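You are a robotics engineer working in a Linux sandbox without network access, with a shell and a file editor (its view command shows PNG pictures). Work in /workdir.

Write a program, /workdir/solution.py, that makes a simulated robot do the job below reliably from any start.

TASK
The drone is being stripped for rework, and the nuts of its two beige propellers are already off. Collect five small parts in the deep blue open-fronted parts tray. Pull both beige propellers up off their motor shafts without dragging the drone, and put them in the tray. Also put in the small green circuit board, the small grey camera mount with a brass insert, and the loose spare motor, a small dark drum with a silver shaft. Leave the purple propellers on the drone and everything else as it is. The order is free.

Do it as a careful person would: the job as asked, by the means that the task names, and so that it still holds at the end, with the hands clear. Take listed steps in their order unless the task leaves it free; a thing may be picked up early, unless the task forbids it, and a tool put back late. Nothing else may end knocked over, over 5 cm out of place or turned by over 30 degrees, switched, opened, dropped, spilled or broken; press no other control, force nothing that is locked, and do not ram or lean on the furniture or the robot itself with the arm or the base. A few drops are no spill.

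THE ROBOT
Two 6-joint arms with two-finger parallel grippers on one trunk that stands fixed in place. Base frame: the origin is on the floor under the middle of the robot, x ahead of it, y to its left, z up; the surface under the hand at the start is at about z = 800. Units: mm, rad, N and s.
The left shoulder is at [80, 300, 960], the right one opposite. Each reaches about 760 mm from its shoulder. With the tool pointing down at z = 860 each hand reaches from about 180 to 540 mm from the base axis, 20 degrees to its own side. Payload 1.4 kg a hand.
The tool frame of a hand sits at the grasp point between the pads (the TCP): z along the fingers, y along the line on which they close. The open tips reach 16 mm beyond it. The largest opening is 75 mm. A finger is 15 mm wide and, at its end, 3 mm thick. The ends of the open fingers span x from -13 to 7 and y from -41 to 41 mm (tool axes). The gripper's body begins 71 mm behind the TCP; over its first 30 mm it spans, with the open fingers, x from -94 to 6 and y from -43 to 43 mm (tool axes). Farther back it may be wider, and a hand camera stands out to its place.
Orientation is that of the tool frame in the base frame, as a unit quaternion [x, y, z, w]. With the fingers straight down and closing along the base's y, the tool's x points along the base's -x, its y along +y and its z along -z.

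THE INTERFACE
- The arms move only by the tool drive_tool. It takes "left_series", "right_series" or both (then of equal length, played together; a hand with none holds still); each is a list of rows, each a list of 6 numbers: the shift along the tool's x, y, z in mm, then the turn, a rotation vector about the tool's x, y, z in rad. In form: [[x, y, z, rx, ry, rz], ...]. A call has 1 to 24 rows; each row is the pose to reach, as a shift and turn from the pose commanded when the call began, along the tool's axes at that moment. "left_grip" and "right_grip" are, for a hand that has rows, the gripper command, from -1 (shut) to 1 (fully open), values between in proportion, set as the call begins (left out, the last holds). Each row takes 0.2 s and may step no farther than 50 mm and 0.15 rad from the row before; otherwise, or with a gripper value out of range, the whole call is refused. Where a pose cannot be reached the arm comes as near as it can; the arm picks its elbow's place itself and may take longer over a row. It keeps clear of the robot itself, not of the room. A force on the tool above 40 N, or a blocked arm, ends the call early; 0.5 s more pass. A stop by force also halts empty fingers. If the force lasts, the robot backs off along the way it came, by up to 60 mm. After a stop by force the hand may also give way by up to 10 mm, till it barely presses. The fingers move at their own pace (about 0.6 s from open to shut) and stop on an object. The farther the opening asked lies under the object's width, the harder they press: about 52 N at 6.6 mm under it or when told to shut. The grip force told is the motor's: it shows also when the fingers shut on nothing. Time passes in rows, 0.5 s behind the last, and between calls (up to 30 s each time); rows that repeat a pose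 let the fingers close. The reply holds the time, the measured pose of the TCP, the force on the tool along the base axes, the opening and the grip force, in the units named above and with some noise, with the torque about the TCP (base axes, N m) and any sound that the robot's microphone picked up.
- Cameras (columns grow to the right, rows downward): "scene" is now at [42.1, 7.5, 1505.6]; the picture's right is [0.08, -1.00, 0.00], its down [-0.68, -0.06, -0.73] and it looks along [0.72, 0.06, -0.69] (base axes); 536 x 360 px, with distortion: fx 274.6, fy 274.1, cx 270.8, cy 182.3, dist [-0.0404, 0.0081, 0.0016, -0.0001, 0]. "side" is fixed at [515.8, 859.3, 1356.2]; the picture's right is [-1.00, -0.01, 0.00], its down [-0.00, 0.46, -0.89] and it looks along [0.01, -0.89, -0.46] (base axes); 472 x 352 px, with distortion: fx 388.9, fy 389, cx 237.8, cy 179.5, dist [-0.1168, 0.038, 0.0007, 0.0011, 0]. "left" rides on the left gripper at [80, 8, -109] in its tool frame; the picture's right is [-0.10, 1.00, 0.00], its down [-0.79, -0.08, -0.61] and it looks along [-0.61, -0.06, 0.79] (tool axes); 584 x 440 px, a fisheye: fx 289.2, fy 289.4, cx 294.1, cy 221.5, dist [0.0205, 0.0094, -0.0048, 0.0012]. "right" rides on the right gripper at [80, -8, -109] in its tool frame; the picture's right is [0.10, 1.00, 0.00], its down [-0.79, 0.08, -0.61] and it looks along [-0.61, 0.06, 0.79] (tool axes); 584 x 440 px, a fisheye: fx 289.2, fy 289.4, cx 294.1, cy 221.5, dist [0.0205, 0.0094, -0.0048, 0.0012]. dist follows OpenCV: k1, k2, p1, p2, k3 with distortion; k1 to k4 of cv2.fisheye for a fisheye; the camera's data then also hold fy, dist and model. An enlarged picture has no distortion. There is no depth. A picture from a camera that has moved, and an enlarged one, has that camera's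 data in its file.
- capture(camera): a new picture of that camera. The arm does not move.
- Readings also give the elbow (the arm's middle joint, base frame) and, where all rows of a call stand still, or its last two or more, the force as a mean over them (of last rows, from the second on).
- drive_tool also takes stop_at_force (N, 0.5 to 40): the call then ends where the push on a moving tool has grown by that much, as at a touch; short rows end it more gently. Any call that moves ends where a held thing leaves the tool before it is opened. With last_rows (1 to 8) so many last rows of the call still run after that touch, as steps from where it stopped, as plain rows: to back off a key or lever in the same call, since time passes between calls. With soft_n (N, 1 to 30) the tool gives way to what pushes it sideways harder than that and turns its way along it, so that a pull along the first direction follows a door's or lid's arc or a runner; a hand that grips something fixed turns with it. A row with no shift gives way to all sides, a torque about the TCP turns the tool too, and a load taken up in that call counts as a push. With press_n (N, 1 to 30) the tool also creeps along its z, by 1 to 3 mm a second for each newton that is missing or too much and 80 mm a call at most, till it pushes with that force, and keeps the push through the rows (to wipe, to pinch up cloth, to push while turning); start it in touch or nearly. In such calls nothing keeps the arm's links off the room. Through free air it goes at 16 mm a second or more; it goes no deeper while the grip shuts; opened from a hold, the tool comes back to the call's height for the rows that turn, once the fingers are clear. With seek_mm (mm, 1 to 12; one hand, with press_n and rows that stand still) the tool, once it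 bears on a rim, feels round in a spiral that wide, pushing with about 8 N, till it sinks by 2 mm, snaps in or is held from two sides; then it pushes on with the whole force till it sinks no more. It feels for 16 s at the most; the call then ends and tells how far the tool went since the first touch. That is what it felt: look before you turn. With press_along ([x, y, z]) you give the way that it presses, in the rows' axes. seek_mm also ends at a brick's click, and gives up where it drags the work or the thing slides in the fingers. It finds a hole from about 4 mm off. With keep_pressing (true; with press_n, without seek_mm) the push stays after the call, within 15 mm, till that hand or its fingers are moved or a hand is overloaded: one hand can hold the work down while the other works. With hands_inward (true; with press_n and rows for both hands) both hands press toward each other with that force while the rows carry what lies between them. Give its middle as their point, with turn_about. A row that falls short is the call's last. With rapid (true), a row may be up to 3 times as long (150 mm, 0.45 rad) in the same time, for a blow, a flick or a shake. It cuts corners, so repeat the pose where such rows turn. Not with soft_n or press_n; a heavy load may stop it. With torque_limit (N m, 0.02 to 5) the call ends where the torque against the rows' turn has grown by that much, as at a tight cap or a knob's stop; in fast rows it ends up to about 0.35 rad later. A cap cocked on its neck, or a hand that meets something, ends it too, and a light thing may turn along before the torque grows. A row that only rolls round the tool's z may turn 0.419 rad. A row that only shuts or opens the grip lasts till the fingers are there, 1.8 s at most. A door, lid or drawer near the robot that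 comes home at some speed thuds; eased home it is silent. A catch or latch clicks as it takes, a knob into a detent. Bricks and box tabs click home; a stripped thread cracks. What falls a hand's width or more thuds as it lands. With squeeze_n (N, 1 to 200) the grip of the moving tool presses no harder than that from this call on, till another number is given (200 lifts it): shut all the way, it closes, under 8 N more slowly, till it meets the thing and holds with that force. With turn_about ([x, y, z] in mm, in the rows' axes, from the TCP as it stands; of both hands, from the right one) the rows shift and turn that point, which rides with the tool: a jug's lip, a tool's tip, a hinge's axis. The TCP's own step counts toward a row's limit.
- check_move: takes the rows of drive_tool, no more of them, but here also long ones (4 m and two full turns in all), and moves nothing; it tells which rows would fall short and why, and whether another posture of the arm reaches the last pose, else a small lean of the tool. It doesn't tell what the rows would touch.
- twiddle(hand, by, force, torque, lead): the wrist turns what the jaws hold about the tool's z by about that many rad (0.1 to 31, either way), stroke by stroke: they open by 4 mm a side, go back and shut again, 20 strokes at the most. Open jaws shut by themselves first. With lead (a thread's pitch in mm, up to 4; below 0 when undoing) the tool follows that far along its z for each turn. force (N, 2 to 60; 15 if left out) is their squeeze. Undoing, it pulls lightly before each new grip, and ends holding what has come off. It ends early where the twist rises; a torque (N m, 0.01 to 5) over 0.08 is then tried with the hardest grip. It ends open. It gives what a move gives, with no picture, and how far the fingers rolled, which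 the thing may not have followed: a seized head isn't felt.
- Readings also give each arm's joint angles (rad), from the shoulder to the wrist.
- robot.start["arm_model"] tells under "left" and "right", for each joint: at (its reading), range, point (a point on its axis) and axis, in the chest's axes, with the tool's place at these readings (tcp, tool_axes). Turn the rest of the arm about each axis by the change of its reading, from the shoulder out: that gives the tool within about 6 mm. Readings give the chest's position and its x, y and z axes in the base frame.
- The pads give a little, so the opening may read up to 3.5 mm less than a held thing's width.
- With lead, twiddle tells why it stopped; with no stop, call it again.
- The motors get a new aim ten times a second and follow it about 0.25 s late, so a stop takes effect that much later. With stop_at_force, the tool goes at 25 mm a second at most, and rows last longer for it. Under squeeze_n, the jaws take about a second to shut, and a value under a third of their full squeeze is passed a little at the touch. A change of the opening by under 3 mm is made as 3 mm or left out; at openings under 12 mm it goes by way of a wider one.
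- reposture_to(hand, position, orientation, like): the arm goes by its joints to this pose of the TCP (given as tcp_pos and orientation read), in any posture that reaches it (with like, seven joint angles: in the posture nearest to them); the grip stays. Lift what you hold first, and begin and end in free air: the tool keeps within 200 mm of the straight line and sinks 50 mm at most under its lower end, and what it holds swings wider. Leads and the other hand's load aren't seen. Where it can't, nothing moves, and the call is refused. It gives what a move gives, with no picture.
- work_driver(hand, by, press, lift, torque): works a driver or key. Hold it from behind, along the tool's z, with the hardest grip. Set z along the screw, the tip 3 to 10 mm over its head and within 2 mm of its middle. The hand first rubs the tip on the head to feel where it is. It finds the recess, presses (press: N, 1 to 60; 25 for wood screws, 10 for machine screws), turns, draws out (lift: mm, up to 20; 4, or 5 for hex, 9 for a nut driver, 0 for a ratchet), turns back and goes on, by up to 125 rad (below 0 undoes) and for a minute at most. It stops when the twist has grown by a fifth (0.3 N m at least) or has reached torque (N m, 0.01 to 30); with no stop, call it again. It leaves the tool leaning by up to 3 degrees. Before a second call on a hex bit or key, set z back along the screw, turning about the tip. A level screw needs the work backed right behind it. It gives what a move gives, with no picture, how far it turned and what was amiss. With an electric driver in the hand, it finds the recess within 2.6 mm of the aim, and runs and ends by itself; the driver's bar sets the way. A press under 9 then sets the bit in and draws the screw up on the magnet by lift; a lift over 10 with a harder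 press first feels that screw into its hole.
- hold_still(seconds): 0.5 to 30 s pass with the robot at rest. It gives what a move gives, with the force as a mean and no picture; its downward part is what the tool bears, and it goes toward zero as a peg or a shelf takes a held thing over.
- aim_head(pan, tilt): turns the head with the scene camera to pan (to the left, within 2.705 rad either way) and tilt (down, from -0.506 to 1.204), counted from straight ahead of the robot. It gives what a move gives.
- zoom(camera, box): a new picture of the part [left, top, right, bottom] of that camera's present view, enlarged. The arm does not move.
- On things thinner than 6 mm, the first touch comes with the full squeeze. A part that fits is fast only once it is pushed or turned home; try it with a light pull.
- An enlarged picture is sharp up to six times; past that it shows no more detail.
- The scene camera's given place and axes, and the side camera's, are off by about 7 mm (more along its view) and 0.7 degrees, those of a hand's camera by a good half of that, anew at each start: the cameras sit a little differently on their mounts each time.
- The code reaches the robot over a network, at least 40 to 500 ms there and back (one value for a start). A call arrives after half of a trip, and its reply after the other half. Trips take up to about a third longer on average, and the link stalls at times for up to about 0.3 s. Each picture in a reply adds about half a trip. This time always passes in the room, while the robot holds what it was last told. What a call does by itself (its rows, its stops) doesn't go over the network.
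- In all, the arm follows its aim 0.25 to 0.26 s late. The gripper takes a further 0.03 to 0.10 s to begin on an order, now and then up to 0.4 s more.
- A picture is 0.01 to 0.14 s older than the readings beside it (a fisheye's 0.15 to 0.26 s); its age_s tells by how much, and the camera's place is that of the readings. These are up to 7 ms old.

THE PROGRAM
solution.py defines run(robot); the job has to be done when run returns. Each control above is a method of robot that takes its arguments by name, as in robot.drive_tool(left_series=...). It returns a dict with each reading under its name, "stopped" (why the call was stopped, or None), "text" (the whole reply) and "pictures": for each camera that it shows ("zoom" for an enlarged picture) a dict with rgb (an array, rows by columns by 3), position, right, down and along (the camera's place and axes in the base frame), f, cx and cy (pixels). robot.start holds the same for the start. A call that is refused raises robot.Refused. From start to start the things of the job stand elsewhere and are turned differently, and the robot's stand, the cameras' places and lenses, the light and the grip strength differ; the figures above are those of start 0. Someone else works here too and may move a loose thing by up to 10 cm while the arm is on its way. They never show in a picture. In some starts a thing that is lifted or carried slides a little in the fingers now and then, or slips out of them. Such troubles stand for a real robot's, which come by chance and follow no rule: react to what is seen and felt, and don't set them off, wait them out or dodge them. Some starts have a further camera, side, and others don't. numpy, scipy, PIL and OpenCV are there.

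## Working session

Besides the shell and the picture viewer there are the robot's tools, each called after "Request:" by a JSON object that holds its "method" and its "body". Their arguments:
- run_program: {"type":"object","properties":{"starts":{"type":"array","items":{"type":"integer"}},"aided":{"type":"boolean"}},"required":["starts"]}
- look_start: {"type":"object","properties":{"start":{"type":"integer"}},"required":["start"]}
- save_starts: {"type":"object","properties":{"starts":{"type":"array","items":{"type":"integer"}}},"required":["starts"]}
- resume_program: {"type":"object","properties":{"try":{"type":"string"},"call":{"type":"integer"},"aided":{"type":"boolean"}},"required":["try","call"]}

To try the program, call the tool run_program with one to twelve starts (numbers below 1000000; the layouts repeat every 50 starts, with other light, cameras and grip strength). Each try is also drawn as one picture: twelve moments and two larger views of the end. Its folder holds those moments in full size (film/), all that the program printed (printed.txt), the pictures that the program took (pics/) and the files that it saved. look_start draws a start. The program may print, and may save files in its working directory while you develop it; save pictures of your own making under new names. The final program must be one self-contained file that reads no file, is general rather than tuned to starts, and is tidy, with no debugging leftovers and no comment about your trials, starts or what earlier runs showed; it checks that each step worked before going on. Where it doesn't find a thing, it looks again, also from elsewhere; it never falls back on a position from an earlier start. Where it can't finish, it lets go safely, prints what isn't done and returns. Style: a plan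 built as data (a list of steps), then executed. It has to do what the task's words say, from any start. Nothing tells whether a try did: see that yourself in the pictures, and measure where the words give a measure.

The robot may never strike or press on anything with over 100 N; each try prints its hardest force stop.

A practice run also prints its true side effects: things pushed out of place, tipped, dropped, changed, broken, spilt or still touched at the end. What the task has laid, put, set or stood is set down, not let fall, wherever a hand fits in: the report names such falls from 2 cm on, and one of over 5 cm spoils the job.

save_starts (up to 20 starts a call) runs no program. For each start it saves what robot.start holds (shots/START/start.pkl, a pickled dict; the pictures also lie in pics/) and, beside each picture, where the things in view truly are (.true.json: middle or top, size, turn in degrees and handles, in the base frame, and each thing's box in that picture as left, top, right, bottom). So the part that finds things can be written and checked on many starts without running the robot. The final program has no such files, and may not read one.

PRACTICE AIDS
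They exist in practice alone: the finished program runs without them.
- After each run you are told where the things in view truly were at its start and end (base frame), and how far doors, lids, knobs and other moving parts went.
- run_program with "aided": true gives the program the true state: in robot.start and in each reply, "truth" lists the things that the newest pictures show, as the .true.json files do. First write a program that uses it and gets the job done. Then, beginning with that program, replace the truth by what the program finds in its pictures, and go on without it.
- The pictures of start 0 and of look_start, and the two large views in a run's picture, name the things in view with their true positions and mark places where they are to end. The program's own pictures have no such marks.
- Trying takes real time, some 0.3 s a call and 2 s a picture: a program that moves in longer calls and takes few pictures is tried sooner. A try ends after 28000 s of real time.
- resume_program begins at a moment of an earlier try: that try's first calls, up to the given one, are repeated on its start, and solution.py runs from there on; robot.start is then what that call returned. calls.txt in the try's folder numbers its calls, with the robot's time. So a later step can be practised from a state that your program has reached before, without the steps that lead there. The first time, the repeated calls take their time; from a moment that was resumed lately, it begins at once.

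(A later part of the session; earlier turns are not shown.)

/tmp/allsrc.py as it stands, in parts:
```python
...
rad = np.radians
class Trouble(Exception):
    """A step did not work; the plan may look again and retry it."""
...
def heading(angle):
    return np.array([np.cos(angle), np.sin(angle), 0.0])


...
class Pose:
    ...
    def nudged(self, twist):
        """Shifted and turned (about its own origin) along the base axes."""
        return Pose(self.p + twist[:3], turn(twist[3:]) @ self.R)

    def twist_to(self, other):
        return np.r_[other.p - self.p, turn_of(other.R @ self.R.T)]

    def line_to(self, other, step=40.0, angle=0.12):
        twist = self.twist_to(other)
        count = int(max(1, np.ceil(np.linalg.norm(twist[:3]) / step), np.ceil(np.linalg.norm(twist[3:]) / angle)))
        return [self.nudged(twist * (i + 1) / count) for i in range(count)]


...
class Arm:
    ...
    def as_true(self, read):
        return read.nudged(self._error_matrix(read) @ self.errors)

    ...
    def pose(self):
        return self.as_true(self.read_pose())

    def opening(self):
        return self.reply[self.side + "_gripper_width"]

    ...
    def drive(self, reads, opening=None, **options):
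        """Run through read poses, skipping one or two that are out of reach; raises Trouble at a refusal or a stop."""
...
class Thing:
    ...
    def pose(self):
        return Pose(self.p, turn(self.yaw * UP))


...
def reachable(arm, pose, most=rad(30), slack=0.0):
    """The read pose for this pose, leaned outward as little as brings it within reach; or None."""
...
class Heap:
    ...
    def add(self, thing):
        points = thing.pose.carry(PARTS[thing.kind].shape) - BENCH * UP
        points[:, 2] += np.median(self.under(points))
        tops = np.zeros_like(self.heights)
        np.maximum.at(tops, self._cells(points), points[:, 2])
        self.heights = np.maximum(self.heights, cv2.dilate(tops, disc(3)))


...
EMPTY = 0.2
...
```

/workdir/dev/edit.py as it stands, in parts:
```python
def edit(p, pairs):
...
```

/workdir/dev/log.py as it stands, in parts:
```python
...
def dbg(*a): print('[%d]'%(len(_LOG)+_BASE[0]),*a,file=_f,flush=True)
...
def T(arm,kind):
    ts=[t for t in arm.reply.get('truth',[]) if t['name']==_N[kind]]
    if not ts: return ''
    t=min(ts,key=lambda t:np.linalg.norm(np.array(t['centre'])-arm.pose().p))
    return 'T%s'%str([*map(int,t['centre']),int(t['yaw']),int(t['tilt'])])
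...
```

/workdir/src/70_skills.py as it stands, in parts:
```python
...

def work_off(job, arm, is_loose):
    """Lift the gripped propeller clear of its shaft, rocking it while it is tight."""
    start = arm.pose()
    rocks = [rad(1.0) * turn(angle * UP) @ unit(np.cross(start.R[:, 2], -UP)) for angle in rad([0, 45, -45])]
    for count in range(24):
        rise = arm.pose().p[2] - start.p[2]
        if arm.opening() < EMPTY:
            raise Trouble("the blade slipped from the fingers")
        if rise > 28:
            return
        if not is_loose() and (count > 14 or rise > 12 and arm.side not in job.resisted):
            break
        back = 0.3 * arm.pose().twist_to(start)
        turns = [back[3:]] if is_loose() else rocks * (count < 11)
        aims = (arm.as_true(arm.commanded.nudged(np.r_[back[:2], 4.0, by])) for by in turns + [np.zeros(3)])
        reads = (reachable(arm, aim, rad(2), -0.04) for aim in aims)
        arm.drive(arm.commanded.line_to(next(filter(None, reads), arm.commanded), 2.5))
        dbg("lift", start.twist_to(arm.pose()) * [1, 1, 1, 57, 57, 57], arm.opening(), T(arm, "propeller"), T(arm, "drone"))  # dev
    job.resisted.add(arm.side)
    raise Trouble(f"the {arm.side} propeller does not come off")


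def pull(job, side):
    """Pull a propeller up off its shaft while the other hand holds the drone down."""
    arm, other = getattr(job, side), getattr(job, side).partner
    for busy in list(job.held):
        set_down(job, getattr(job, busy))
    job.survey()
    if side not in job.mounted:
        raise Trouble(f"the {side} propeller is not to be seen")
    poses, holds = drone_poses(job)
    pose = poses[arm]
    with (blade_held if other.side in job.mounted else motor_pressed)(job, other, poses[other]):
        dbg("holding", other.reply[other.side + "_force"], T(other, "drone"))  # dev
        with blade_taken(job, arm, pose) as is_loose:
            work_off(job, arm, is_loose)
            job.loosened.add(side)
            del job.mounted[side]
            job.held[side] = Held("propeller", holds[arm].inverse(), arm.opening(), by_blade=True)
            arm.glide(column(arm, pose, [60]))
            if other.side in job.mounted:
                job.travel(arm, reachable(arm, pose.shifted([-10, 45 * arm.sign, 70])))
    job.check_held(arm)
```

```bash
cd /workdir; cat > /tmp/e.py <<'E'
exec(open('/workdir/dev/edit.py').read())
edit('src/70_skills.py',[
(("def work_off(","def pull("),'''def tug(arm, aims):
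    """Move the aim of a hand that grips a blade to the first of these read poses that is within reach."""
    reads = (reachable(arm, arm.as_true(aim), rad(2), -0.04) for aim in aims)
    arm.drive(arm.commanded.line_to(next(filter(None, reads), arm.commanded), 2.5, 0.05))
    if arm.opening() < EMPTY:
        raise Trouble("the blade slipped from the fingers")


def work_off(job, arm):
    """Pull the gripped propeller till it pops, then draw it straight up its shaft.

    The hand rolls outward as it pulls, which keeps that side of the drone down.
    """
    start, aim = arm.pose(), arm.commanded
    for count in range(1, 17):
        if arm.side in job.loosened or arm.pose().p[2] > start.p[2] + 12:
            break
        roll = -arm.sign * rad(1.5) * min(count, 10) * heading(job.drone.yaw)
        tug(arm, [aim.nudged(np.r_[0, 0, 4 * count, share * roll]) for share in np.linspace(1, 0, 11)])
        dbg("lift", start.twist_to(arm.pose()) * [1, 1, 1, 57, 57, 57], arm.opening(), T(arm, "propeller"), T(arm, "drone"))  # dev
    tug(arm, [Pose(arm.commanded.p, aim.R), aim])
    dbg("level", start.twist_to(arm.pose()) * [1, 1, 1, 57, 57, 57], arm.opening(), T(arm, "propeller"), T(arm, "drone"))  # dev
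    for _ in range(12 if arm.side in job.loosened else 0):
        back = 0.3 * arm.pose().twist_to(start)
        tug(arm, [arm.commanded.nudged(np.r_[back[:2], 5, share * back[3:]]) for share in (1, 0)])
        dbg("draw", start.twist_to(arm.pose()) * [1, 1, 1, 57, 57, 57], arm.opening(), T(arm, "propeller"), T(arm, "drone"))  # dev
        if arm.pose().p[2] > start.p[2] + 28:
            return
    raise Trouble(f"the {arm.side} propeller does not come off")


'''),
])
E
grep -n "pops\|loosened\|resisted" src/*.py
```

```text
src/20_arm.py:25:        self.partner, self.located, self.pops, self.mishaps = None, False, 0, []
src/20_arm.py:104:            self.pops += "pop" in str(self.reply.get("heard"))
src/60_job.py:19:        self.mounted, self.loosened, self.resisted = {}, set(), set()
src/60_job.py:135:        if self.loosened:
src/70_skills.py:195:    pops = arm.pops
src/70_skills.py:204:        yield lambda: arm.pops > pops or arm.side in job.loosened
src/70_skills.py:206:        if arm.pops > pops:
src/70_skills.py:207:            job.loosened.add(arm.side)
src/70_skills.py:258:        if not is_loose() and (count > 14 or rise > 12 and arm.side not in job.resisted):
src/70_skills.py:266:    job.resisted.add(arm.side)
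src/70_skills.py:284:            job.loosened.add(side)
src/80_plan.py:22:                    lambda: side in job.loosened and side not in job.mounted)
```

```bash
cd /workdir; cat >> /tmp/e.py <<'E'
edit('src/20_arm.py',[
("self.partner, self.located, self.pops, self.mishaps = None, False, 0, []","self.partner, self.located, self.mishaps = None, False, []\n        self.popped = False  # whether the propeller on this arm's side has come loose"),
("""self.pops += "pop" in str(self.reply.get("heard"))""","""self.popped |= "pop" in str(self.reply.get("heard"))"""),
])
edit('src/60_job.py',[
("""        self.mounted, self.loosened, self.resisted = {}, set(), set()
        self.loose, self.unseen, self.held, self.slipped = [], [], {}, {}""","""        self.mounted, self.loose, self.unseen, self.held, self.slipped = {}, [], [], {}, {}"""),
("        if self.loosened:","        if self.left.popped or self.right.popped:"),
])
edit('src/70_skills.py',[
("    pops = arm.pops\n",""),
("        yield lambda: arm.pops > pops or arm.side in job.loosened\n","        yield\n"),
("""        if arm.pops > pops:
            job.loosened.add(arm.side)
""",""),
("""        if arm.side in job.loosened or arm""","""        if arm.popped or arm"""),
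("""        dbg("lift", start""","""        asked, turned = aim.twist_to(arm.commanded)[3:], start.twist_to(arm.pose())[3:]
        arm.popped |= bool(np.linalg.norm(asked) > rad(5) and turned @ asked > 0.8 * asked @ asked)
        dbg("lift", round(turned @ asked / (asked @ asked + 1e-9), 2), start"""),
("12 if arm.side in job.loosened else 0","12 if arm.popped else 0"),
("""pose) as is_loose:
            work_off(job, arm, is_loose)
            job.loosened.add(side)
""","""pose):
            work_off(job, arm)
"""),
("""    \"\"\"Pull the gripped propeller till it pops, then draw it straight up its shaft.
""","""    \"\"\"Pull the gripped propeller till it pops or tilts freely, then draw it straight up its shaft.
"""),
])
edit('src/80_plan.py',[
("lambda: side in job.loosened and side not in job.mounted)","lambda: getattr(job, side).popped and side not in job.mounted)"),
])
E
python3 /tmp/e.py; dev/build.sh; for s in 52 53 56 58 59 60 62 64 65 66 69; do echo "== $s"; W=140 dev/show.sh runs/028_start$s | grep "tray \[\|\] in \|placed\|blue\|STOPPED\|thud" | sed 's/\[[0-9]*\] //' | awk '/^tray/{printf "tilt %s rows %s/%s ",$6,$8,$9} /^blue/{printf "blue %s ",$3} /^placed/{print} /STOPPED|thud/{print}' ; done | cut -c1-130
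```

```text
== 52
tilt 5 rows 7/18 blue 0 placed [-1.2 0.2 -2.3 -0.2 0.2 -0.1] 26.8 
tilt 14 rows 7/14 blue 0 placed [0 -0.4 0.2 0.1 -0.1 0.1] 30.8 T[402, 321, 816, 90, 14]
tilt 14 rows 8/15 blue 0 placed [0.3 0.6 -2.4 0.1 0 0.1] 34.8 T[405, 222, 809, 90, 13]
tilt 4 rows 8/13 blue 0 placed [0.4 -0.3 -2.7 0.1 -0.2 0.1] 11.2 T[403, 261, 808, -90, 2]
tilt 1 rows 11/21 blue 0 placed [0.9 0.2 0.1 0.2 -0 0.1] 12.8 T[404, 286, 813, 175, 2]
== 53
tilt 0 rows 10/18 STOPPED stopped in row 10 (left hand): the held thing left the tool; the commanded pose is now the measured one
TEXT heard: thud
tilt 0 rows 8/36 blue 0 placed [-0.3 0.2 -2.7 0 0.3 -0.1] 26.4 T[481, 349, 807, -72, 1]
tilt 5 rows 10/15 blue 0 placed [-0.5 0.2 -1.9 -0.1 -0 0.1] 31 T[488, 385, 813, -98, 4]
tilt 2 rows 6/13 blue 0 placed [1.2 -0.5 -1.6 0.2 -0.3 -0.1] 34.8 T[495, 444, 807, 82, 3]
tilt 1 rows 13/24 STOPPED stopped in row 12 (left hand): the held thing left the tool; the commanded pose is now the measured one
TEXT heard: thud
tilt 1 rows 9/17 blue 0 placed [1.5 0.5 1.5 0 -0.3 -0 ] 11.2 T[494, 424, 813, 83, 2]
tilt 1 rows 11/20 blue 0 placed [1.3 0.2 2.5 0.2 -0.2 0.1] 11.2 T[500, 418, 818, -35, 5]
== 56
tilt 0 rows 6/19 blue 0 placed [-0.3 -0.8 0.9 0.1 0.1 -0.2] 26.3 T[367, 227, 806, -146, 3]
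tilt 3 rows 11/16 blue 0 placed [0.5 -0.2 -2.2 0.1 0.4 0.1] 31 T[407, 213, 813, 164, 3]
tilt 10 rows 7/12 blue 0 placed [-0.1 -0.5 -2.2 0 0.1 0.1] 34.7 T[448, 202, 812, -106, 10]
tilt 1 rows 8/13 blue 0 placed [4.3 -1.6 1.7 -0.2 -0.8 -0.1] 11.2 T[447, 203, 813, -16, 3]
tilt 1 rows 8/13 blue 0 placed [4 -1.1 1.7 -0.1 -1.2 -0 ] 12.6 T[447, 203, 820, -116, 2]
== 58
tilt 1 rows 11/16 blue 0 placed [-0 0.4 -0.9 -0 0.2 0 ] 26.6 T[429, 329, 806, 79, 1]
tilt 0 rows 7/14 blue 0 placed [-0.3 0.4 -1.5 0.1 0.2 -0.1] 42.8 T[415, 282, 811, -18, 1]
tilt 11 rows 12/17 blue 0 placed [0.8 -0.5 -1.7 -0.1 0.1 -0.1] 34.9 T[407, 250, 809, 161, 12]
tilt 1 rows 8/15 blue 0 placed [-0.6 -0.5 -0.1 0 0.2 -0.1] 11.3 T[418, 252, 814, -84, 1]
tilt 1 rows 11/21 blue 0 placed [1.2 -0.1 3.3 -0.1 -0.3 -0.2] 12.7 T[416, 254, 818, 171, 6]
== 59
tilt 2 rows 9/30 STOPPED stopped in row 7 (left hand): the held thing left the tool; the commanded pose is now the measured one
TEXT heard: thud
tilt 0 rows 2/24 blue 0 placed [0.4 0.4 -1.4 0.2 0.3 -0.1] 26.9 
tilt 0 rows 13/25 blue 0 placed [2.4 -0.5 -0.4 -0.1 -0.1 -0.1] 43 T[371, 239, 811, 92, 1]
tilt 12 rows 10/14 blue 0 placed [-0.7 0.3 -1.3 0.1 -0.2 0.2] 35 T[402, 239, 814, 3, 11]
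tilt 1 rows 9/13 blue 0 placed [6.6 -1.4 4.3 -0.2 -1.5 0.2] 11.2 T[380, 221, 820, -130, 11]
tilt 1 rows 11/16 blue 0 placed [5.7 -1.2 0.3 -0.3 -1.1 -0.1] 11.2 T[411, 235, 820, -112, 1]
== 60
tilt 0 rows 16/36 blue 0 placed [-0.1 0.2 -1.4 0.2 -0.1 -0.1] 26.9 T[439, 186, 806, -16, 1]
tilt 21 rows 14/20 blue 0 placed [-0.2 -0.2 -1.8 -0.1 0 0.1] 43 T[457, 226, 821, -178, 22]
tilt 7 rows 9/19 blue 0 placed [1.2 -0.6 0.6 -0.3 -0.4 0.1] 34.8 T[425, 326, 807, 98, 6]
tilt 11 rows 14/28 blue 0 placed [0.1 -0.5 -2.6 -0.2 0 -0 ] 11.3 T[430, 282, 818, 104, 15]
tilt 1 rows 8/17 blue 0 placed [1.5 -1.2 0.8 -0.2 -0.4 -0 ] 11 T[454, 252, 820, -32, 5]
== 62
tilt 0 rows 8/12 blue 0 placed [-0.6 -0.1 -1.6 0.2 0.1 -0.1] 26.8 T[373, 144, 806, 160, 1]
tilt 9 rows 18/28 blue 0 placed [0.9 -1.2 -2.7 0 -0 -0 ] 30.8 T[375, 187, 814, 93, 9]
tilt 7 rows 7/20 blue 0 placed [0.6 -0.5 -1.8 -0.1 0.1 -0 ] 34.8 T[368, 269, 808, 94, 6]
tilt 1 rows 14/24 blue 0 placed [1.3 -1.3 -2.6 0 0.1 -0.1] 11 T[387, 189, 822, 88, 1]
tilt 1 rows 13/19 blue 0 placed [0.5 -0.7 2.1 0.3 0 -0.2] 12.4 T[392, 195, 826, -25, 0]
== 64
tilt 0 rows 9/13 blue 0 placed [-0.5 0.2 -1.2 0 0.2 -0 ] 26.5 T[464, 252, 806, 82, 0]
tilt 5 rows 9/20 blue 0 placed [0.7 -1.6 -2.7 -0.2 0.1 -0.1] 31.1 T[459, 294, 813, 103, 5]
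tilt 4 rows 13/20 blue 0 placed [1.1 0.3 -1.5 -0 0 0.1] 34.9 T[452, 331, 809, 14, 5]
tilt 1 rows 16/28 blue 0 placed [1.9 -0.6 2.6 -0 -0.2 -0.1] 11.1 T[455, 332, 814, 104, 1]
tilt 1 rows 13/24 blue 0 placed [0.7 0.2 3.4 0.4 -0.2 -0.2] 12.6 T[455, 333, 820, 7, 2]
== 65
tilt 0 rows 7/19 blue 0 placed [0.6 -0.1 1 0.3 -0.4 0 ] 26.5 T[443, 491, 806, -119, 1]
tilt 6 rows 15/23 blue 0 placed [1 -2.7 -1.7 -0.8 -0.4 -0.1] 42.9 T[455, 459, 813, -161, 5]
tilt 4 rows 9/15 blue 0 placed [0.3 0.5 -2 0 0.1 -0.2] 34.8 T[468, 422, 807, 108, 4]
tilt 1 rows 9/16 blue 0 placed [1.7 1.4 1.4 0 -0.1 0.4] 11.1 T[465, 428, 812, -71, 1]
tilt 1 rows 9/16 blue 0 placed [1 1.1 1.3 0 -0.1 0.2] 12.4 T[460, 426, 819, -177, 1]
== 66
tilt 4 rows 8/16 blue 5 placed [-0.5 0.8 -2.3 0.2 0.2 0.1] 26.6 T[372, 194, 807, 127, 3]
tilt 0 rows 7/14 blue 0 placed [0.7 -0.3 -0.9 0.1 -0.2 0.1] 31 T[393, 161, 811, 123, 0]
tilt 3 rows 9/15 blue 0 placed [0.2 0 -2.3 0.1 0.1 0 ] 34.9 T[412, 131, 812, 32, 3]
tilt 11 rows 8/14 blue 0 placed [0.7 -0.4 -3.1 0.2 0.1 -0.3] 11.2 T[419, 123, 816, -60, 11]
tilt 1 rows 11/19 blue 0 placed [5.1 -0.8 0.5 -0.3 -1 0.2] 13 T[399, 163, 825, -152, 9]
== 69
tilt 12 rows 9/42 blue 0 placed [0.3 -0.6 -2.5 0.1 0.3 -0.1] 26.5 T[467, 248, 808, 42, 11]
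tilt 0 rows 11/18 blue 0 placed [3.1 -0.8 10.4 -0.6 -1.5 0 ] 42.8 T[455, 277, 824, 24, 12]
tilt 12 rows 9/16 STOPPED stopped in row 6 (left hand): the held thing left the tool; the commanded pose is now the measured one
tilt 12 rows 11/21 blue 0 placed [0.7 -0.7 -1.5 -0.1 -0.2 0.2] 35 T[411, 366, 809, -66, 11]
tilt 11 rows 18/28 blue 0 placed [1.7 -1 2.4 -0.1 -0.6 -0.1] 11.2 T[464, 276, 825, 101, 4]
tilt 11 rows 15/24 blue 0 placed [-0.5 -1.1 5.1 -0.1 -0.5 0 ] 11.6 T[465, 282, 829, -13, 15]
```

Request:
{"method": "run_program", "body": {"starts": [57,69,106,61,63,67,68,70,71,72,73,74], "aided": true}}

```text
start 57: the program ran to its end; ended at 393 s after 233 calls; force stops 0; side effects: none; picture: runs/031_start57/film.png
truly, at the start (base frame, mm): propeller middle [716.0, 68.0, 842.0], turned -90.0 degrees; parts bin middle [448.0, 274.0, 862.0], turned -74.0 degrees; propeller middle [696.0, -124.0, 842.0], turned -90.0 degrees; spare motor middle [567.0, 111.0, 802.0], turned 158.0 degrees; circuit board middle [395.0, 142.0, 801.0], turned -97.0 degrees; printed camera mount middle [535.0, -63.0, 807.0], turned -69.0 degrees; spare motor's bell middle [567.0, 111.0, 811.0], turned to -0.0 degrees (shut 0.0, open 360.0); front left motor middle [698.0, -111.0, 831.0], turned to 0.0 degrees (shut 0.0, open 360.0); circuit board middle [650.0, 390.0, 806.0], turned -82.0 degrees; battery pack middle [660.0, 550.0, 824.0], turned -90.0 degrees; solder reel middle [745.0, 270.0, 843.0], turned to -0.0 degrees (shut 0.0, open 360.0); solder dispenser middle [736.0, 270.0, 829.0], turned -90.0 degrees
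truly, at the end (base frame, mm): propeller middle [438.0, 255.0, 817.0], turned -98.0 degrees; parts bin middle [448.0, 274.0, 862.0], turned -74.0 degrees; propeller middle [460.0, 265.0, 815.0], turned -103.0 degrees; spare motor middle [397.0, 262.0, 806.0], turned -171.0 degrees; circuit board middle [463.0, 287.0, 809.0], turned 23.0 degrees; printed camera mount middle [439.0, 267.0, 811.0], turned 15.0 degrees
truly, parts that move: spare motor's bell turns from 0 (shut) to 360 (open) degrees: -0 at the start, -0 to 0.3 on the way, 0.3 at the end; front left motor turns from 0 (shut) to 360 (open) degrees: 0 at the start, -17 to 0 on the way, -16.4 at the end; solder reel turns from 0 (shut) to 360 (open) degrees: -0 at the start, -0 to -0 on the way, -0 at the end; front right motor turns from 0 (shut) to 360 (open) degrees: 0 at the start, -3.6 to 0.3 on the way, -3.6 at the end; front battery strap turns from -12 (shut) to 35 (open) degrees: -0 at the start, -0.1 to -0 on the way, -0 at the end; rear battery strap turns from -12 (shut) to 35 (open) degrees: 0 at the start, 0 to 0 on the way, -0 at the end; rear right motor turns from 0 (shut) to 360 (open) degrees: 0 at the start, 0 to 0 on the way, -0 at the end; brass insert slides from 0 (shut) to 5 (open) mm: -0 at the start, -0 to -0 on the way, 0 at the end
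All five parts are in the tray.

start 69: the program ran to its end; ended at 565 s after 283 calls; force stops 0; side effects: none; picture: runs/031_start69/film.png
truly, at the start (base frame, mm): propeller middle [666.0, -82.0, 842.0], turned -90.0 degrees; parts bin middle [431.0, 307.0, 862.0], turned 24.0 degrees; propeller middle [646.0, -274.0, 842.0], turned -90.0 degrees; spare motor middle [547.0, -127.0, 802.0], turned 141.0 degrees; circuit board middle [309.0, 61.0, 801.0], turned 31.0 degrees; printed camera mount middle [472.0, -220.0, 807.0], turned 26.0 degrees; brass insert middle [472.0, -220.0, 817.0], slid to -0.0 (shut 0.0, open 5.0); circuit board middle [600.0, 240.0, 806.0], turned -82.0 degrees; spare motor's bell middle [547.0, -127.0, 811.0], turned to -0.0 degrees (shut 0.0, open 360.0); battery pack middle [610.0, 400.0, 824.0], turned -90.0 degrees; front left motor middle [648.0, -261.0, 831.0], turned to 0.0 degrees (shut 0.0, open 360.0); black wire of the red pack middle [613.0, 475.0, 817.0]; red wire of the red pack middle [622.0, 475.0, 817.0]; battery pack middle [690.0, 430.0, 824.0], turned -90.0 degrees; front right motor middle [653.0, -80.0, 831.0], turned to 0.0 degrees (shut 0.0, open 360.0); racing drone middle [718.0, -172.0, 853.0], turned 117.0 degrees
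truly, at the end (base frame, mm): propeller middle [474.0, 289.0, 816.0], turned 0.0 degrees; parts bin middle [431.0, 307.0, 862.0], turned 24.0 degrees; propeller middle [459.0, 283.0, 823.0], turned 101.0 degrees; spare motor middle [457.0, 249.0, 806.0], turned -151.0 degrees; circuit board middle [407.0, 366.0, 805.0], turned -66.0 degrees; printed camera mount middle [450.0, 287.0, 811.0], turned 24.0 degrees
truly, parts that move: brass insert slides from 0 (shut) to 5 (open) mm: -0 at the start, -0 to -0 on the way, 0 at the end; spare motor's bell turns from 0 (shut) to 360 (open) degrees: -0 at the start, -0.4 to -0 on the way, -0.3 at the end; front left motor turns from 0 (shut) to 360 (open) degrees: 0 at the start, -8.8 to 0.5 on the way, -4.4 at the end; front right motor turns from 0 (shut) to 360 (open) degrees: 0 at the start, -2.6 to 0 on the way, -2.4 at the end; front battery strap turns from -12 (shut) to 35 (open) degrees: -0 at the start, -0.1 to -0 on the way, -0.1 at the end; rear left motor turns from 0 (shut) to 360 (open) degrees: 0 at the start, 0 to 0 on the way, 0 at the end; rear battery strap turns from -12 (shut) to 35 (open) degrees: 0 at the start, 0 to 0 on the way, -0 at the end; rear right motor turns from 0 (shut) to 360 (open) degrees: 0 at the start, 0 to 0 on the way, 0 at the end
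All five parts are in the tray.

start 106: the program ran to its end; ended at 441 s after 260 calls; force stops 0; side effects: none; picture: runs/031_start106/film.png
truly, at the start (base frame, mm): propeller middle [716.0, 18.0, 842.0], turned -90.0 degrees; parts bin middle [436.0, 207.0, 862.0], turned -107.0 degrees; propeller middle [696.0, -174.0, 842.0], turned -90.0 degrees; spare motor middle [457.0, 62.0, 802.0], turned 119.0 degrees; circuit board middle [455.0, 6.0, 801.0], turned -89.0 degrees; printed camera mount middle [474.0, -62.0, 807.0], turned 166.0 degrees; spare motor's bell middle [457.0, 62.0, 811.0], turned to -0.0 degrees (shut 0.0, open 360.0); brass insert middle [474.0, -62.0, 817.0], slid to -0.0 (shut 0.0, open 5.0); circuit board middle [650.0, 340.0, 806.0], turned -82.0 degrees; battery pack middle [660.0, 500.0, 824.0], turned -90.0 degrees; front left motor middle [698.0, -161.0, 831.0], turned to 0.0 degrees (shut 0.0, open 360.0); solder reel middle [745.0, 220.0, 843.0], turned to -0.0 degrees (shut 0.0, open 360.0); solder dispenser middle [736.0, 220.0, 829.0], turned -90.0 degrees; black wire of the red pack middle [663.0, 575.0, 817.0]; red wire of the red pack middle [672.0, 575.0, 817.0]; battery checker middle [800.0, 340.0, 817.0], turned -86.0 degrees
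truly, at the end (base frame, mm): propeller middle [414.0, 205.0, 812.0], turned 101.0 degrees; parts bin middle [434.0, 209.0, 862.0], turned -106.0 degrees; propeller middle [469.0, 183.0, 812.0], turned -21.0 degrees; circuit board middle [454.0, 198.0, 805.0], turned -105.0 degrees; printed camera mount middle [410.0, 220.0, 811.0], turned 166.0 degrees
truly, parts that move: spare motor's bell turns from 0 (shut) to 360 (open) degrees: -0 at the start, -0.4 to -0 on the way, -0.4 at the end; brass insert slides from 0 (shut) to 5 (open) mm: -0 at the start, -0 to -0 on the way, 0 at the end; front left motor turns from 0 (shut) to 360 (open) degrees: 0 at the start, -11.6 to 0 on the way, -3.4 at the end; solder reel turns from 0 (shut) to 360 (open) degrees: -0 at the start, -0 to -0 on the way, -0 at the end; front right motor turns from 0 (shut) to 360 (open) degrees: 0 at the start, -13 to 0 on the way, -13 at the end; front battery strap turns from -12 (shut) to 35 (open) degrees: -0 at the start, -0.1 to -0 on the way, -0.1 at the end; rear battery strap turns from -12 (shut) to 35 (open) degrees: 0 at the start, 0 to 0 on the way, 0 at the end; rear right motor turns from 0 (shut) to 360 (open) degrees: 0 at the start, 0 to 0 on the way, 0 at the end
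put the second propeller in the tray: stopped in row 4 (left hand): the held thing left the tool; the commanded pose is now the measured one
All five parts are in the tray.

start 61: the program ran to its end; ended at 489 s after 308 calls; force stops 0; side effects: none; picture: runs/031_start61/film.png
truly, at the start (base frame, mm): propeller middle [766.0, 18.0, 842.0], turned -90.0 degrees; parts bin middle [481.0, 271.0, 862.0], turned 109.0 degrees; propeller middle [746.0, -174.0, 842.0], turned -90.0 degrees; spare motor middle [594.0, 107.0, 802.0], turned -39.0 degrees; circuit board middle [404.0, 21.0, 801.0], turned -75.0 degrees; printed camera mount middle [520.0, 114.0, 807.0], turned 114.0 degrees; circuit board middle [700.0, 340.0, 806.0], turned -82.0 degrees; battery pack middle [710.0, 500.0, 824.0], turned -90.0 degrees; front left motor middle [748.0, -161.0, 831.0], turned to 0.0 degrees (shut 0.0, open 360.0); spare motor's bell middle [594.0, 107.0, 811.0], turned to -0.0 degrees (shut 0.0, open 360.0); battery pack middle [790.0, 530.0, 824.0], turned -90.0 degrees
truly, at the end (base frame, mm): propeller middle [473.0, 341.0, 819.0], turned -92.0 degrees; parts bin middle [500.0, 357.0, 862.0], turned 107.0 degrees; propeller middle [462.0, 335.0, 809.0], turned -99.0 degrees; spare motor middle [578.0, 382.0, 806.0], turned -9.0 degrees; circuit board middle [444.0, 339.0, 805.0], turned -73.0 degrees; printed camera mount middle [506.0, 360.0, 811.0], turned -164.0 degrees
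truly, parts that move: front left motor turns from 0 (shut) to 360 (open) degrees: 0 at the start, -11.4 to 0.3 on the way, -11.4 at the end; spare motor's bell turns from 0 (shut) to 360 (open) degrees: -0 at the start, -0.1 to -0 on the way, -0.1 at the end; front right motor turns from 0 (shut) to 360 (open) degrees: 0 at the start, -5.7 to 0.4 on the way, -5.7 at the end; solder reel turns from 0 (shut) to 360 (open) degrees: -0 at the start, -0 to -0 on the way, -0 at the end; front battery strap turns from -12 (shut) to 35 (open) degrees: -0 at the start, -0.1 to -0 on the way, -0 at the end; rear right motor turns from 0 (shut) to 360 (open) degrees: 0 at the start, 0 to 0 on the way, -0 at the end; brass insert slides from 0 (shut) to 5 (open) mm: 0 at the start, 0 to 0 on the way, 0 at the end; rear battery strap turns from -12 (shut) to 35 (open) degrees: 0 at the start, 0 to 0 on the way, -0 at the end
put the spare motor in the tray: the tray does not seem to be where it was
put the second propeller in the tray: the right hand has no way to the propeller
put the second propeller in the tray: the right hand has no way to the propeller
put the second propeller in the tray: the right hand has no way to the propeller
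put the second propeller in the tray: the right hand has no way to the propeller
put the second propeller in the tray: the right hand has no way to the propeller
Not done: put the second propeller in the tray

start 63: the program ran to its end; ended at 445 s after 236 calls; force stops 0; side effects: none; picture: runs/031_start63/film.png
truly, at the start (base frame, mm): propeller middle [766.0, 18.0, 842.0], turned -90.0 degrees; parts bin middle [525.0, 350.0, 862.0], turned -65.0 degrees; propeller middle [746.0, -174.0, 842.0], turned -90.0 degrees; circuit board middle [528.0, 141.0, 801.0], turned 57.0 degrees; printed camera mount middle [452.0, -25.0, 807.0], turned 82.0 degrees; brass insert middle [452.0, -25.0, 817.0], slid to -0.0 (shut 0.0, open 5.0); spare motor's bell middle [609.0, -28.0, 811.0], turned to -0.0 degrees (shut 0.0, open 360.0); front left motor middle [748.0, -161.0, 831.0], turned to 0.0 degrees (shut 0.0, open 360.0); circuit board middle [700.0, 340.0, 806.0], turned -82.0 degrees
truly, at the end (base frame, mm): propeller middle [519.0, 331.0, 821.0], turned -86.0 degrees; parts bin middle [525.0, 350.0, 862.0], turned -65.0 degrees; propeller middle [538.0, 343.0, 813.0], turned -100.0 degrees; spare motor middle [483.0, 325.0, 806.0], turned -130.0 degrees; circuit board middle [506.0, 345.0, 813.0], turned -157.0 degrees; printed camera mount middle [529.0, 346.0, 811.0], turned -156.0 degrees
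truly, parts that move: brass insert slides from 0 (shut) to 5 (open) mm: -0 at the start, -0 to -0 on the way, 0 at the end; spare motor's bell turns from 0 (shut) to 360 (open) degrees: -0 at the start, -0 to 0.4 on the way, 0.3 at the end; front left motor turns from 0 (shut) to 360 (open) degrees: 0 at the start, -11.2 to 0 on the way, -4.3 at the end; front right motor turns from 0 (shut) to 360 (open) degrees: 0 at the start, -4.3 to 0.8 on the way, -2.6 at the end; front battery strap turns from -12 (shut) to 35 (open) degrees: -0 at the start, -0.1 to -0 on the way, -0.1 at the end; rear battery strap turns from -12 (shut) to 35 (open) degrees: 0 at the start, 0 to 0 on the way, 0 at the end; rear right motor turns from 0 (shut) to 360 (open) degrees: 0 at the start, 0 to 0 on the way, -0 at the end; solder reel turns from 0 (shut) to 360 (open) degrees: -0 at the start, -0 to -0 on the way, -0 at the end
All five parts are in the tray.

start 67: the program ran to its end; ended at 425 s after 253 calls; force stops 0; side effects: none; picture: runs/031_start67/film.png
truly, at the start (base frame, mm): propeller middle [666.0, 18.0, 842.0], turned -90.0 degrees; parts bin middle [410.0, 262.0, 862.0], turned 15.0 degrees; propeller middle [646.0, -174.0, 842.0], turned -90.0 degrees; spare motor middle [457.0, 51.0, 802.0], turned -70.0 degrees; circuit board middle [350.0, 48.0, 801.0], turned -25.0 degrees; printed camera mount middle [401.0, -113.0, 807.0], turned -54.0 degrees; brass insert middle [401.0, -113.0, 817.0], slid to 0.0 (shut 0.0, open 5.0); spare motor's bell middle [457.0, 51.0, 811.0], turned to -0.0 degrees (shut 0.0, open 360.0); circuit board middle [600.0, 340.0, 806.0], turned -82.0 degrees; front left motor middle [648.0, -161.0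, 831.0], turned to 0.0 degrees (shut 0.0, open 360.0); solder reel middle [695.0, 220.0, 843.0], turned to -0.0 degrees (shut 0.0, open 360.0); solder dispenser middle [686.0, 220.0, 829.0], turned -90.0 degrees; front right motor middle [653.0, 20.0, 831.0], turned to 0.0 degrees (shut 0.0, open 360.0); battery pack middle [610.0, 500.0, 824.0], turned -90.0 degrees; battery checker middle [750.0, 340.0, 817.0], turned -86.0 degrees; racing drone middle [718.0, -72.0, 853.0], turned 117.0 degrees
truly, at the end (base frame, mm): propeller middle [397.0, 294.0, 819.0], turned 168.0 degrees; parts bin middle [410.0, 262.0, 862.0], turned 15.0 degrees; propeller middle [406.0, 285.0, 814.0], turned -73.0 degrees; spare motor middle [426.0, 207.0, 806.0], turned 155.0 degrees; circuit board middle [396.0, 318.0, 805.0], turned 15.0 degrees; printed camera mount middle [416.0, 242.0, 819.0], turned 106.0 degrees
truly, parts that move: brass insert slides from 0 (shut) to 5 (open) mm: 0 at the start, 0 to 0 on the way, 0 at the end; spare motor's bell turns from 0 (shut) to 360 (open) degrees: -0 at the start, -0.1 to 0.1 on the way, -0.1 at the end; front left motor turns from 0 (shut) to 360 (open) degrees: 0 at the start, -21.9 to 0 on the way, -21.8 at the end; solder reel turns from 0 (shut) to 360 (open) degrees: -0 at the start, -0 to -0 on the way, -0 at the end; front right motor turns from 0 (shut) to 360 (open) degrees: 0 at the start, -3.1 to 0.6 on the way, -3.1 at the end; front battery strap turns from -12 (shut) to 35 (open) degrees: -0 at the start, -0.1 to -0 on the way, -0.1 at the end; rear left motor turns from 0 (shut) to 360 (open) degrees: 0 at the start, 0 to 0 on the way, 0 at the end; rear battery strap turns from -12 (shut) to 35 (open) degrees: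 0 at the start, 0 to 0 on the way, 0 at the end
put the circuit board in the tray: the fingers missed the board
All five parts are in the tray.

start 68: the program ran to its end; ended at 495 s after 263 calls; force stops 0; side effects: none; picture: runs/031_start68/film.png
truly, at the start (base frame, mm): propeller middle [666.0, -82.0, 842.0], turned -90.0 degrees; parts bin middle [388.0, 263.0, 862.0], turned -107.0 degrees; propeller middle [646.0, -274.0, 842.0], turned -90.0 degrees; spare motor middle [434.0, -89.0, 802.0], turned -34.0 degrees; circuit board middle [299.0, -48.0, 801.0], turned 1.0 degrees; printed camera mount middle [486.0, -170.0, 807.0], turned 9.0 degrees; brass insert middle [486.0, -170.0, 817.0], slid to -0.0 (shut 0.0, open 5.0); spare motor's bell middle [434.0, -89.0, 811.0], turned to -0.0 degrees (shut 0.0, open 360.0); battery pack middle [610.0, 400.0, 824.0], turned -90.0 degrees; black wire of the red pack middle [613.0, 475.0, 817.0]; front left motor middle [648.0, -261.0, 831.0], turned to 0.0 degrees (shut 0.0, open 360.0); red wire of the red pack middle [622.0, 475.0, 817.0]; plug of the red pack middle [610.0, 527.0, 809.0], turned 0.0 degrees; circuit board middle [600.0, 240.0, 806.0], turned -82.0 degrees; battery pack middle [615.0, 610.0, 824.0], turned -90.0 degrees; battery pack middle [690.0, 430.0, 824.0], turned -90.0 degrees
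truly, at the end (base frame, mm): propeller middle [417.0, 257.0, 812.0], turned -117.0 degrees; parts bin middle [388.0, 263.0, 862.0], turned -107.0 degrees; propeller middle [403.0, 276.0, 811.0], turned -3.0 degrees; spare motor middle [340.0, 281.0, 806.0], turned 24.0 degrees; circuit board middle [408.0, 256.0, 805.0], turned -16.0 degrees; printed camera mount middle [374.0, 274.0, 811.0], turned 83.0 degrees
truly, parts that move: brass insert slides from 0 (shut) to 5 (open) mm: -0 at the start, -0 to -0 on the way, 0 at the end; spare motor's bell turns from 0 (shut) to 360 (open) degrees: -0 at the start, -0 to 1.3 on the way, 1.3 at the end; front left motor turns from 0 (shut) to 360 (open) degrees: 0 at the start, -1.2 to 13.4 on the way, 12.9 at the end; front right motor turns from 0 (shut) to 360 (open) degrees: 0 at the start, -1.8 to 0.8 on the way, -0.8 at the end; front battery strap turns from -12 (shut) to 35 (open) degrees: -0 at the start, -0.1 to -0 on the way, -0.1 at the end; rear left motor turns from 0 (shut) to 360 (open) degrees: 0 at the start, 0 to 0 on the way, 0 at the end; rear battery strap turns from -12 (shut) to 35 (open) degrees: 0 at the start, 0 to 0 on the way, -0 at the end; solder reel turns from 0 (shut) to 360 (open) degrees: -0 at the start, -0 to -0 on the way, -0 at the end
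All five parts are in the tray.

start 70: the program ran to its end; ended at 406 s after 228 calls; force stops 0; side effects: none; picture: runs/031_start70/film.png
truly, at the start (base frame, mm): propeller middle [766.0, 118.0, 842.0], turned -90.0 degrees; parts bin middle [494.0, 446.0, 862.0], turned 62.0 degrees; propeller middle [746.0, -74.0, 842.0], turned -90.0 degrees; spare motor middle [563.0, 66.0, 802.0], turned -160.0 degrees; circuit board middle [558.0, 164.0, 801.0], turned 154.0 degrees; printed camera mount middle [506.0, 162.0, 807.0], turned 86.0 degrees; brass insert middle [506.0, 162.0, 817.0], slid to 0.0 (shut 0.0, open 5.0); spare motor's bell middle [563.0, 66.0, 811.0], turned to -0.0 degrees (shut 0.0, open 360.0); circuit board middle [700.0, 440.0, 806.0], turned -82.0 degrees; solder reel middle [795.0, 320.0, 843.0], turned to -0.0 degrees (shut 0.0, open 360.0); front right motor middle [753.0, 120.0, 831.0], turned to 0.0 degrees (shut 0.0, open 360.0); solder dispenser middle [786.0, 320.0, 829.0], turned -90.0 degrees; front left motor middle [748.0, -61.0, 831.0], turned to 0.0 degrees (shut 0.0, open 360.0); battery pack middle [710.0, 600.0, 824.0], turned -90.0 degrees
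truly, at the end (base frame, mm): propeller middle [473.0, 449.0, 825.0], turned -131.0 degrees; parts bin middle [494.0, 446.0, 862.0], turned 62.0 degrees; propeller middle [460.0, 462.0, 820.0], turned -15.0 degrees; spare motor middle [570.0, 404.0, 806.0], turned 173.0 degrees; circuit board middle [431.0, 485.0, 812.0], turned -128.0 degrees; printed camera mount middle [447.0, 468.0, 811.0], turned 62.0 degrees
truly, parts that move: brass insert slides from 0 (shut) to 5 (open) mm: 0 at the start, 0 to 0 on the way, 0 at the end; spare motor's bell turns from 0 (shut) to 360 (open) degrees: -0 at the start, -0.6 to 0.3 on the way, -0.6 at the end; solder reel turns from 0 (shut) to 360 (open) degrees: -0 at the start, -0 to -0 on the way, -0 at the end; front right motor turns from 0 (shut) to 360 (open) degrees: 0 at the start, -4.8 to 0.2 on the way, -1.5 at the end; front left motor turns from 0 (shut) to 360 (open) degrees: 0 at the start, -4.3 to 0.9 on the way, -2.3 at the end; front battery strap turns from -12 (shut) to 35 (open) degrees: -0 at the start, -0.1 to -0 on the way, -0.1 at the end; rear battery strap turns from -12 (shut) to 35 (open) degrees: 0 at the start, 0 to 0 on the way, 0 at the end; rear right motor turns from 0 (shut) to 360 (open) degrees: 0 at the start, 0 to 0 on the way, 0 at the end
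All five parts are in the tray.

start 71: the program ran to its end; ended at 486 s after 248 calls; force stops 0; side effects: spare motor was dropped, not set down; spare motor was let fall 14 cm into its place; picture: runs/031_start71/film.png
truly, at the start (base frame, mm): propeller middle [716.0, 68.0, 842.0], turned -90.0 degrees; parts bin middle [475.0, 402.0, 862.0], turned 74.0 degrees; propeller middle [696.0, -124.0, 842.0], turned -90.0 degrees; spare motor middle [424.0, 144.0, 802.0], turned 3.0 degrees; circuit board middle [349.0, 200.0, 801.0], turned -178.0 degrees; printed camera mount middle [517.0, 7.0, 807.0], turned -32.0 degrees; spare motor's bell middle [424.0, 144.0, 811.0], turned to -0.0 degrees (shut 0.0, open 360.0); circuit board middle [650.0, 390.0, 806.0], turned -82.0 degrees; solder reel middle [745.0, 270.0, 843.0], turned to -0.0 degrees (shut 0.0, open 360.0); solder dispenser middle [736.0, 270.0, 829.0], turned -90.0 degrees; brass insert middle [517.0, 7.0, 817.0], slid to -0.0 (shut 0.0, open 5.0); battery pack middle [660.0, 550.0, 824.0], turned -90.0 degrees; front right motor middle [703.0, 70.0, 831.0], turned to 0.0 degrees (shut 0.0, open 360.0); battery checker middle [800.0, 390.0, 817.0], turned -86.0 degrees; board holder middle [845.0, 275.0, 813.0], turned -90.0 degrees; front left motor middle [698.0, -111.0, 831.0], turned to 0.0 degrees (shut 0.0, open 360.0)
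truly, at the end (base frame, mm): propeller middle [455.0, 407.0, 813.0], turned -106.0 degrees; parts bin middle [475.0, 402.0, 862.0], turned 74.0 degrees; propeller middle [437.0, 409.0, 808.0], turned -15.0 degrees; spare motor middle [499.0, 342.0, 818.0], turned 177.0 degrees; circuit board middle [413.0, 419.0, 805.0], turned 164.0 degrees; printed camera mount middle [537.0, 382.0, 811.0], turned -17.0 degrees
truly, parts that move: spare motor's bell turns from 0 (shut) to 360 (open) degrees: -0 at the start, -1.1 to -0 on the way, -1.1 at the end; solder reel turns from 0 (shut) to 360 (open) degrees: -0 at the start, -0 to -0 on the way, -0 at the end; brass insert slides from 0 (shut) to 5 (open) mm: -0 at the start, -0 to -0 on the way, 0 at the end; front right motor turns from 0 (shut) to 360 (open) degrees: 0 at the start, -4.9 to 0.4 on the way, -4.9 at the end; front left motor turns from 0 (shut) to 360 (open) degrees: 0 at the start, -14.3 to 0 on the way, -13.7 at the end; front battery strap turns from -12 (shut) to 35 (open) degrees: -0 at the start, -0.1 to -0 on the way, -0.1 at the end; rear battery strap turns from -12 (shut) to 35 (open) degrees: 0 at the start, 0 to 0 on the way, 0 at the end; rear right motor turns from 0 (shut) to 360 (open) degrees: 0 at the start, 0 to 0 on the way, -0 at the end
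put the spare motor in the tray: stopped in row 6 (left hand): the held thing left the tool; the commanded pose is now the measured one
All five parts are in the tray.

start 72: the program ran to its end; ended at 455 s after 234 calls; force stops 0; side effects: none; picture: runs/031_start72/film.png
truly, at the start (base frame, mm): propeller middle [766.0, 68.0, 842.0], turned -90.0 degrees; parts bin middle [485.0, 312.0, 862.0], turned 163.0 degrees; propeller middle [746.0, -124.0, 842.0], turned -90.0 degrees; spare motor middle [501.0, 32.0, 802.0], turned 146.0 degrees; circuit board middle [451.0, 63.0, 801.0], turned -170.0 degrees; printed camera mount middle [490.0, -45.0, 807.0], turned 130.0 degrees; spare motor's bell middle [501.0, 32.0, 811.0], turned to -0.0 degrees (shut 0.0, open 360.0); front left motor middle [748.0, -111.0, 831.0], turned to 0.0 degrees (shut 0.0, open 360.0); circuit board middle [700.0, 390.0, 806.0], turned -82.0 degrees
truly, at the end (base frame, mm): propeller middle [495.0, 319.0, 819.0], turned 162.0 degrees; parts bin middle [485.0, 312.0, 862.0], turned 163.0 degrees; propeller middle [491.0, 338.0, 813.0], turned 155.0 degrees; spare motor middle [515.0, 387.0, 806.0], turned -98.0 degrees; circuit board middle [470.0, 261.0, 805.0], turned -17.0 degrees; printed camera mount middle [501.0, 344.0, 811.0], turned 73.0 degrees
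truly, parts that move: spare motor's bell turns from 0 (shut) to 360 (open) degrees: -0 at the start, -0.1 to -0 on the way, -0.1 at the end; front left motor turns from 0 (shut) to 360 (open) degrees: 0 at the start, -35.3 to 0 on the way, -35.3 at the end; front right motor turns from 0 (shut) to 360 (open) degrees: 0 at the start, -4 to 0.4 on the way, -2.9 at the end; front battery strap turns from -12 (shut) to 35 (open) degrees: -0 at the start, -0.1 to -0 on the way, -0.1 at the end; rear battery strap turns from -12 (shut) to 35 (open) degrees: 0 at the start, 0 to 0 on the way, 0 at the end; solder reel turns from 0 (shut) to 360 (open) degrees: -0 at the start, -0 to -0 on the way, -0 at the end; brass insert slides from 0 (shut) to 5 (open) mm: 0 at the start, 0 to 0 on the way, 0 at the end; rear right motor turns from 0 (shut) to 360 (open) degrees: 0 at the start, 0 to 0 on the way, -0 at the end
All five parts are in the tray.

start 73: the program ran to its end; ended at 557 s after 302 calls; force stops 1, the hardest at 40 N; side effects: spare motor was dropped, not set down; spare motor was let fall 19 cm into its place; picture: runs/031_start73/film.png
truly, at the start (base frame, mm): propeller middle [716.0, -32.0, 842.0], turned -90.0 degrees; parts bin middle [512.0, 266.0, 862.0], turned 9.0 degrees; propeller middle [696.0, -224.0, 842.0], turned -90.0 degrees; spare motor middle [492.0, 66.0, 802.0], turned -148.0 degrees; circuit board middle [544.0, 78.0, 801.0], turned 5.0 degrees; printed camera mount middle [528.0, -104.0, 807.0], turned -99.0 degrees; spare motor's bell middle [492.0, 66.0, 811.0], turned to -0.0 degrees (shut 0.0, open 360.0); front left motor middle [698.0, -211.0, 831.0], turned to 0.0 degrees (shut 0.0, open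 360.0); circuit board middle [650.0, 290.0, 806.0], turned -82.0 degrees; battery pack middle [660.0, 450.0, 824.0], turned -90.0 degrees; front right motor middle [703.0, -30.0, 831.0], turned to 0.0 degrees (shut 0.0, open 360.0); racing drone middle [768.0, -122.0, 853.0], turned 117.0 degrees; front battery strap middle [791.0, -123.0, 865.0], turned to -0.0 degrees (shut -12.0, open 35.0); propeller middle [827.0, -205.0, 842.0], turned -90.0 degrees; rear left motor middle [834.0, -214.0, 831.0], turned to 0.0 degrees (shut 0.0, open 360.0)
truly, at the end (base frame, mm): propeller middle [504.0, 296.0, 811.0], turned 164.0 degrees; parts bin middle [514.0, 263.0, 862.0], turned 9.0 degrees; propeller middle [512.0, 265.0, 809.0], turned 102.0 degrees; spare motor middle [562.0, 173.0, 806.0], turned 93.0 degrees; circuit board middle [510.0, 259.0, 805.0], turned 99.0 degrees; printed camera mount middle [520.0, 194.0, 811.0], turned -76.0 degrees
truly, parts that move: spare motor's bell turns from 0 (shut) to 360 (open) degrees: -0 at the start, -7.2 to 1.1 on the way, -7.2 at the end; front left motor turns from 0 (shut) to 360 (open) degrees: 0 at the start, -5.1 to 2.9 on the way, 0 at the end; front right motor turns from 0 (shut) to 360 (open) degrees: 0 at the start, -5.4 to 0 on the way, -5.3 at the end; front battery strap turns from -12 (shut) to 35 (open) degrees: -0 at the start, -0.1 to -0 on the way, -0.1 at the end; rear left motor turns from 0 (shut) to 360 (open) degrees: 0 at the start, 0 to 0 on the way, 0 at the end; solder reel turns from 0 (shut) to 360 (open) degrees: -0 at the start, -0 to -0 on the way, -0 at the end; rear right motor turns from 0 (shut) to 360 (open) degrees: 0 at the start, 0 to 0 on the way, 0 at the end; brass insert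 slides from 0 (shut) to 5 (open) mm: -0 at the start, -0 to -0 on the way, 0 at the end
put the spare motor in the tray: stopped in row 9 (left hand): the held thing left the tool; the commanded pose is now the measured one
put the second propeller in the tray: the fingers missed the propeller
All five parts are in the tray.

start 74: the program ran to its end; ended at 529 s after 297 calls; force stops 0; side effects: none; picture: runs/031_start74/film.png
truly, at the start (base frame, mm): propeller middle [716.0, -32.0, 842.0], turned -90.0 degrees; parts bin middle [494.0, 335.0, 862.0], turned -23.0 degrees; propeller middle [696.0, -224.0, 842.0], turned -90.0 degrees; spare motor middle [598.0, 16.0, 802.0], turned -12.0 degrees; circuit board middle [476.0, -135.0, 801.0], turned -50.0 degrees; printed camera mount middle [547.0, -142.0, 807.0], turned -169.0 degrees; front left motor middle [698.0, -211.0, 831.0], turned to 0.0 degrees (shut 0.0, open 360.0); circuit board middle [650.0, 290.0, 806.0], turned -82.0 degrees; spare motor's bell middle [598.0, 16.0, 811.0], turned to -0.0 degrees (shut 0.0, open 360.0); battery pack middle [660.0, 450.0, 824.0], turned -90.0 degrees; front right motor middle [703.0, -30.0, 831.0], turned to 0.0 degrees (shut 0.0, open 360.0); racing drone middle [768.0, -122.0, 853.0], turned 117.0 degrees; front battery strap middle [791.0, -123.0, 865.0], turned to -0.0 degrees (shut -12.0, open 35.0); propeller middle [827.0, -205.0, 842.0], turned -90.0 degrees; rear left motor middle [834.0, -214.0, 831.0], turned to 0.0 degrees (shut 0.0, open 360.0)
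truly, at the end (base frame, mm): propeller middle [489.0, 300.0, 821.0], turned -48.0 degrees; parts bin middle [494.0, 335.0, 862.0], turned -23.0 degrees; propeller middle [500.0, 334.0, 812.0], turned 67.0 degrees; spare motor middle [454.0, 279.0, 806.0], turned 73.0 degrees; circuit board middle [502.0, 329.0, 805.0], turned 68.0 degrees; printed camera mount middle [487.0, 286.0, 811.0], turned -75.0 degrees
truly, parts that move: front left motor turns from 0 (shut) to 360 (open) degrees: 0 at the start, -11.6 to 0.3 on the way, -10.8 at the end; spare motor's bell turns from 0 (shut) to 360 (open) degrees: -0 at the start, -0.1 to 1.2 on the way, 1.2 at the end; front right motor turns from 0 (shut) to 360 (open) degrees: 0 at the start, -5 to 0 on the way, -4.6 at the end; front battery strap turns from -12 (shut) to 35 (open) degrees: -0 at the start, -0.1 to -0 on the way, -0.1 at the end; rear left motor turns from 0 (shut) to 360 (open) degrees: 0 at the start, 0 to 0 on the way, 0 at the end; solder reel turns from 0 (shut) to 360 (open) degrees: -0 at the start, -0 to -0 on the way, -0 at the end; rear right motor turns from 0 (shut) to 360 (open) degrees: 0 at the start, 0 to 0 on the way, 0 at the end; rear battery strap turns from -12 (shut) to 35 (open) degrees: 0 at the start, 0 to 0 on the way, 0 at the end
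put the spare motor in the tray: stopped in row 11 (left hand): the held thing left the tool; the commanded pose is now the measured one
put the circuit board in the tray: stopped in row 6 (left hand): the held thing left the tool; the commanded pose is now the measured one
All five parts are in the tray.
```

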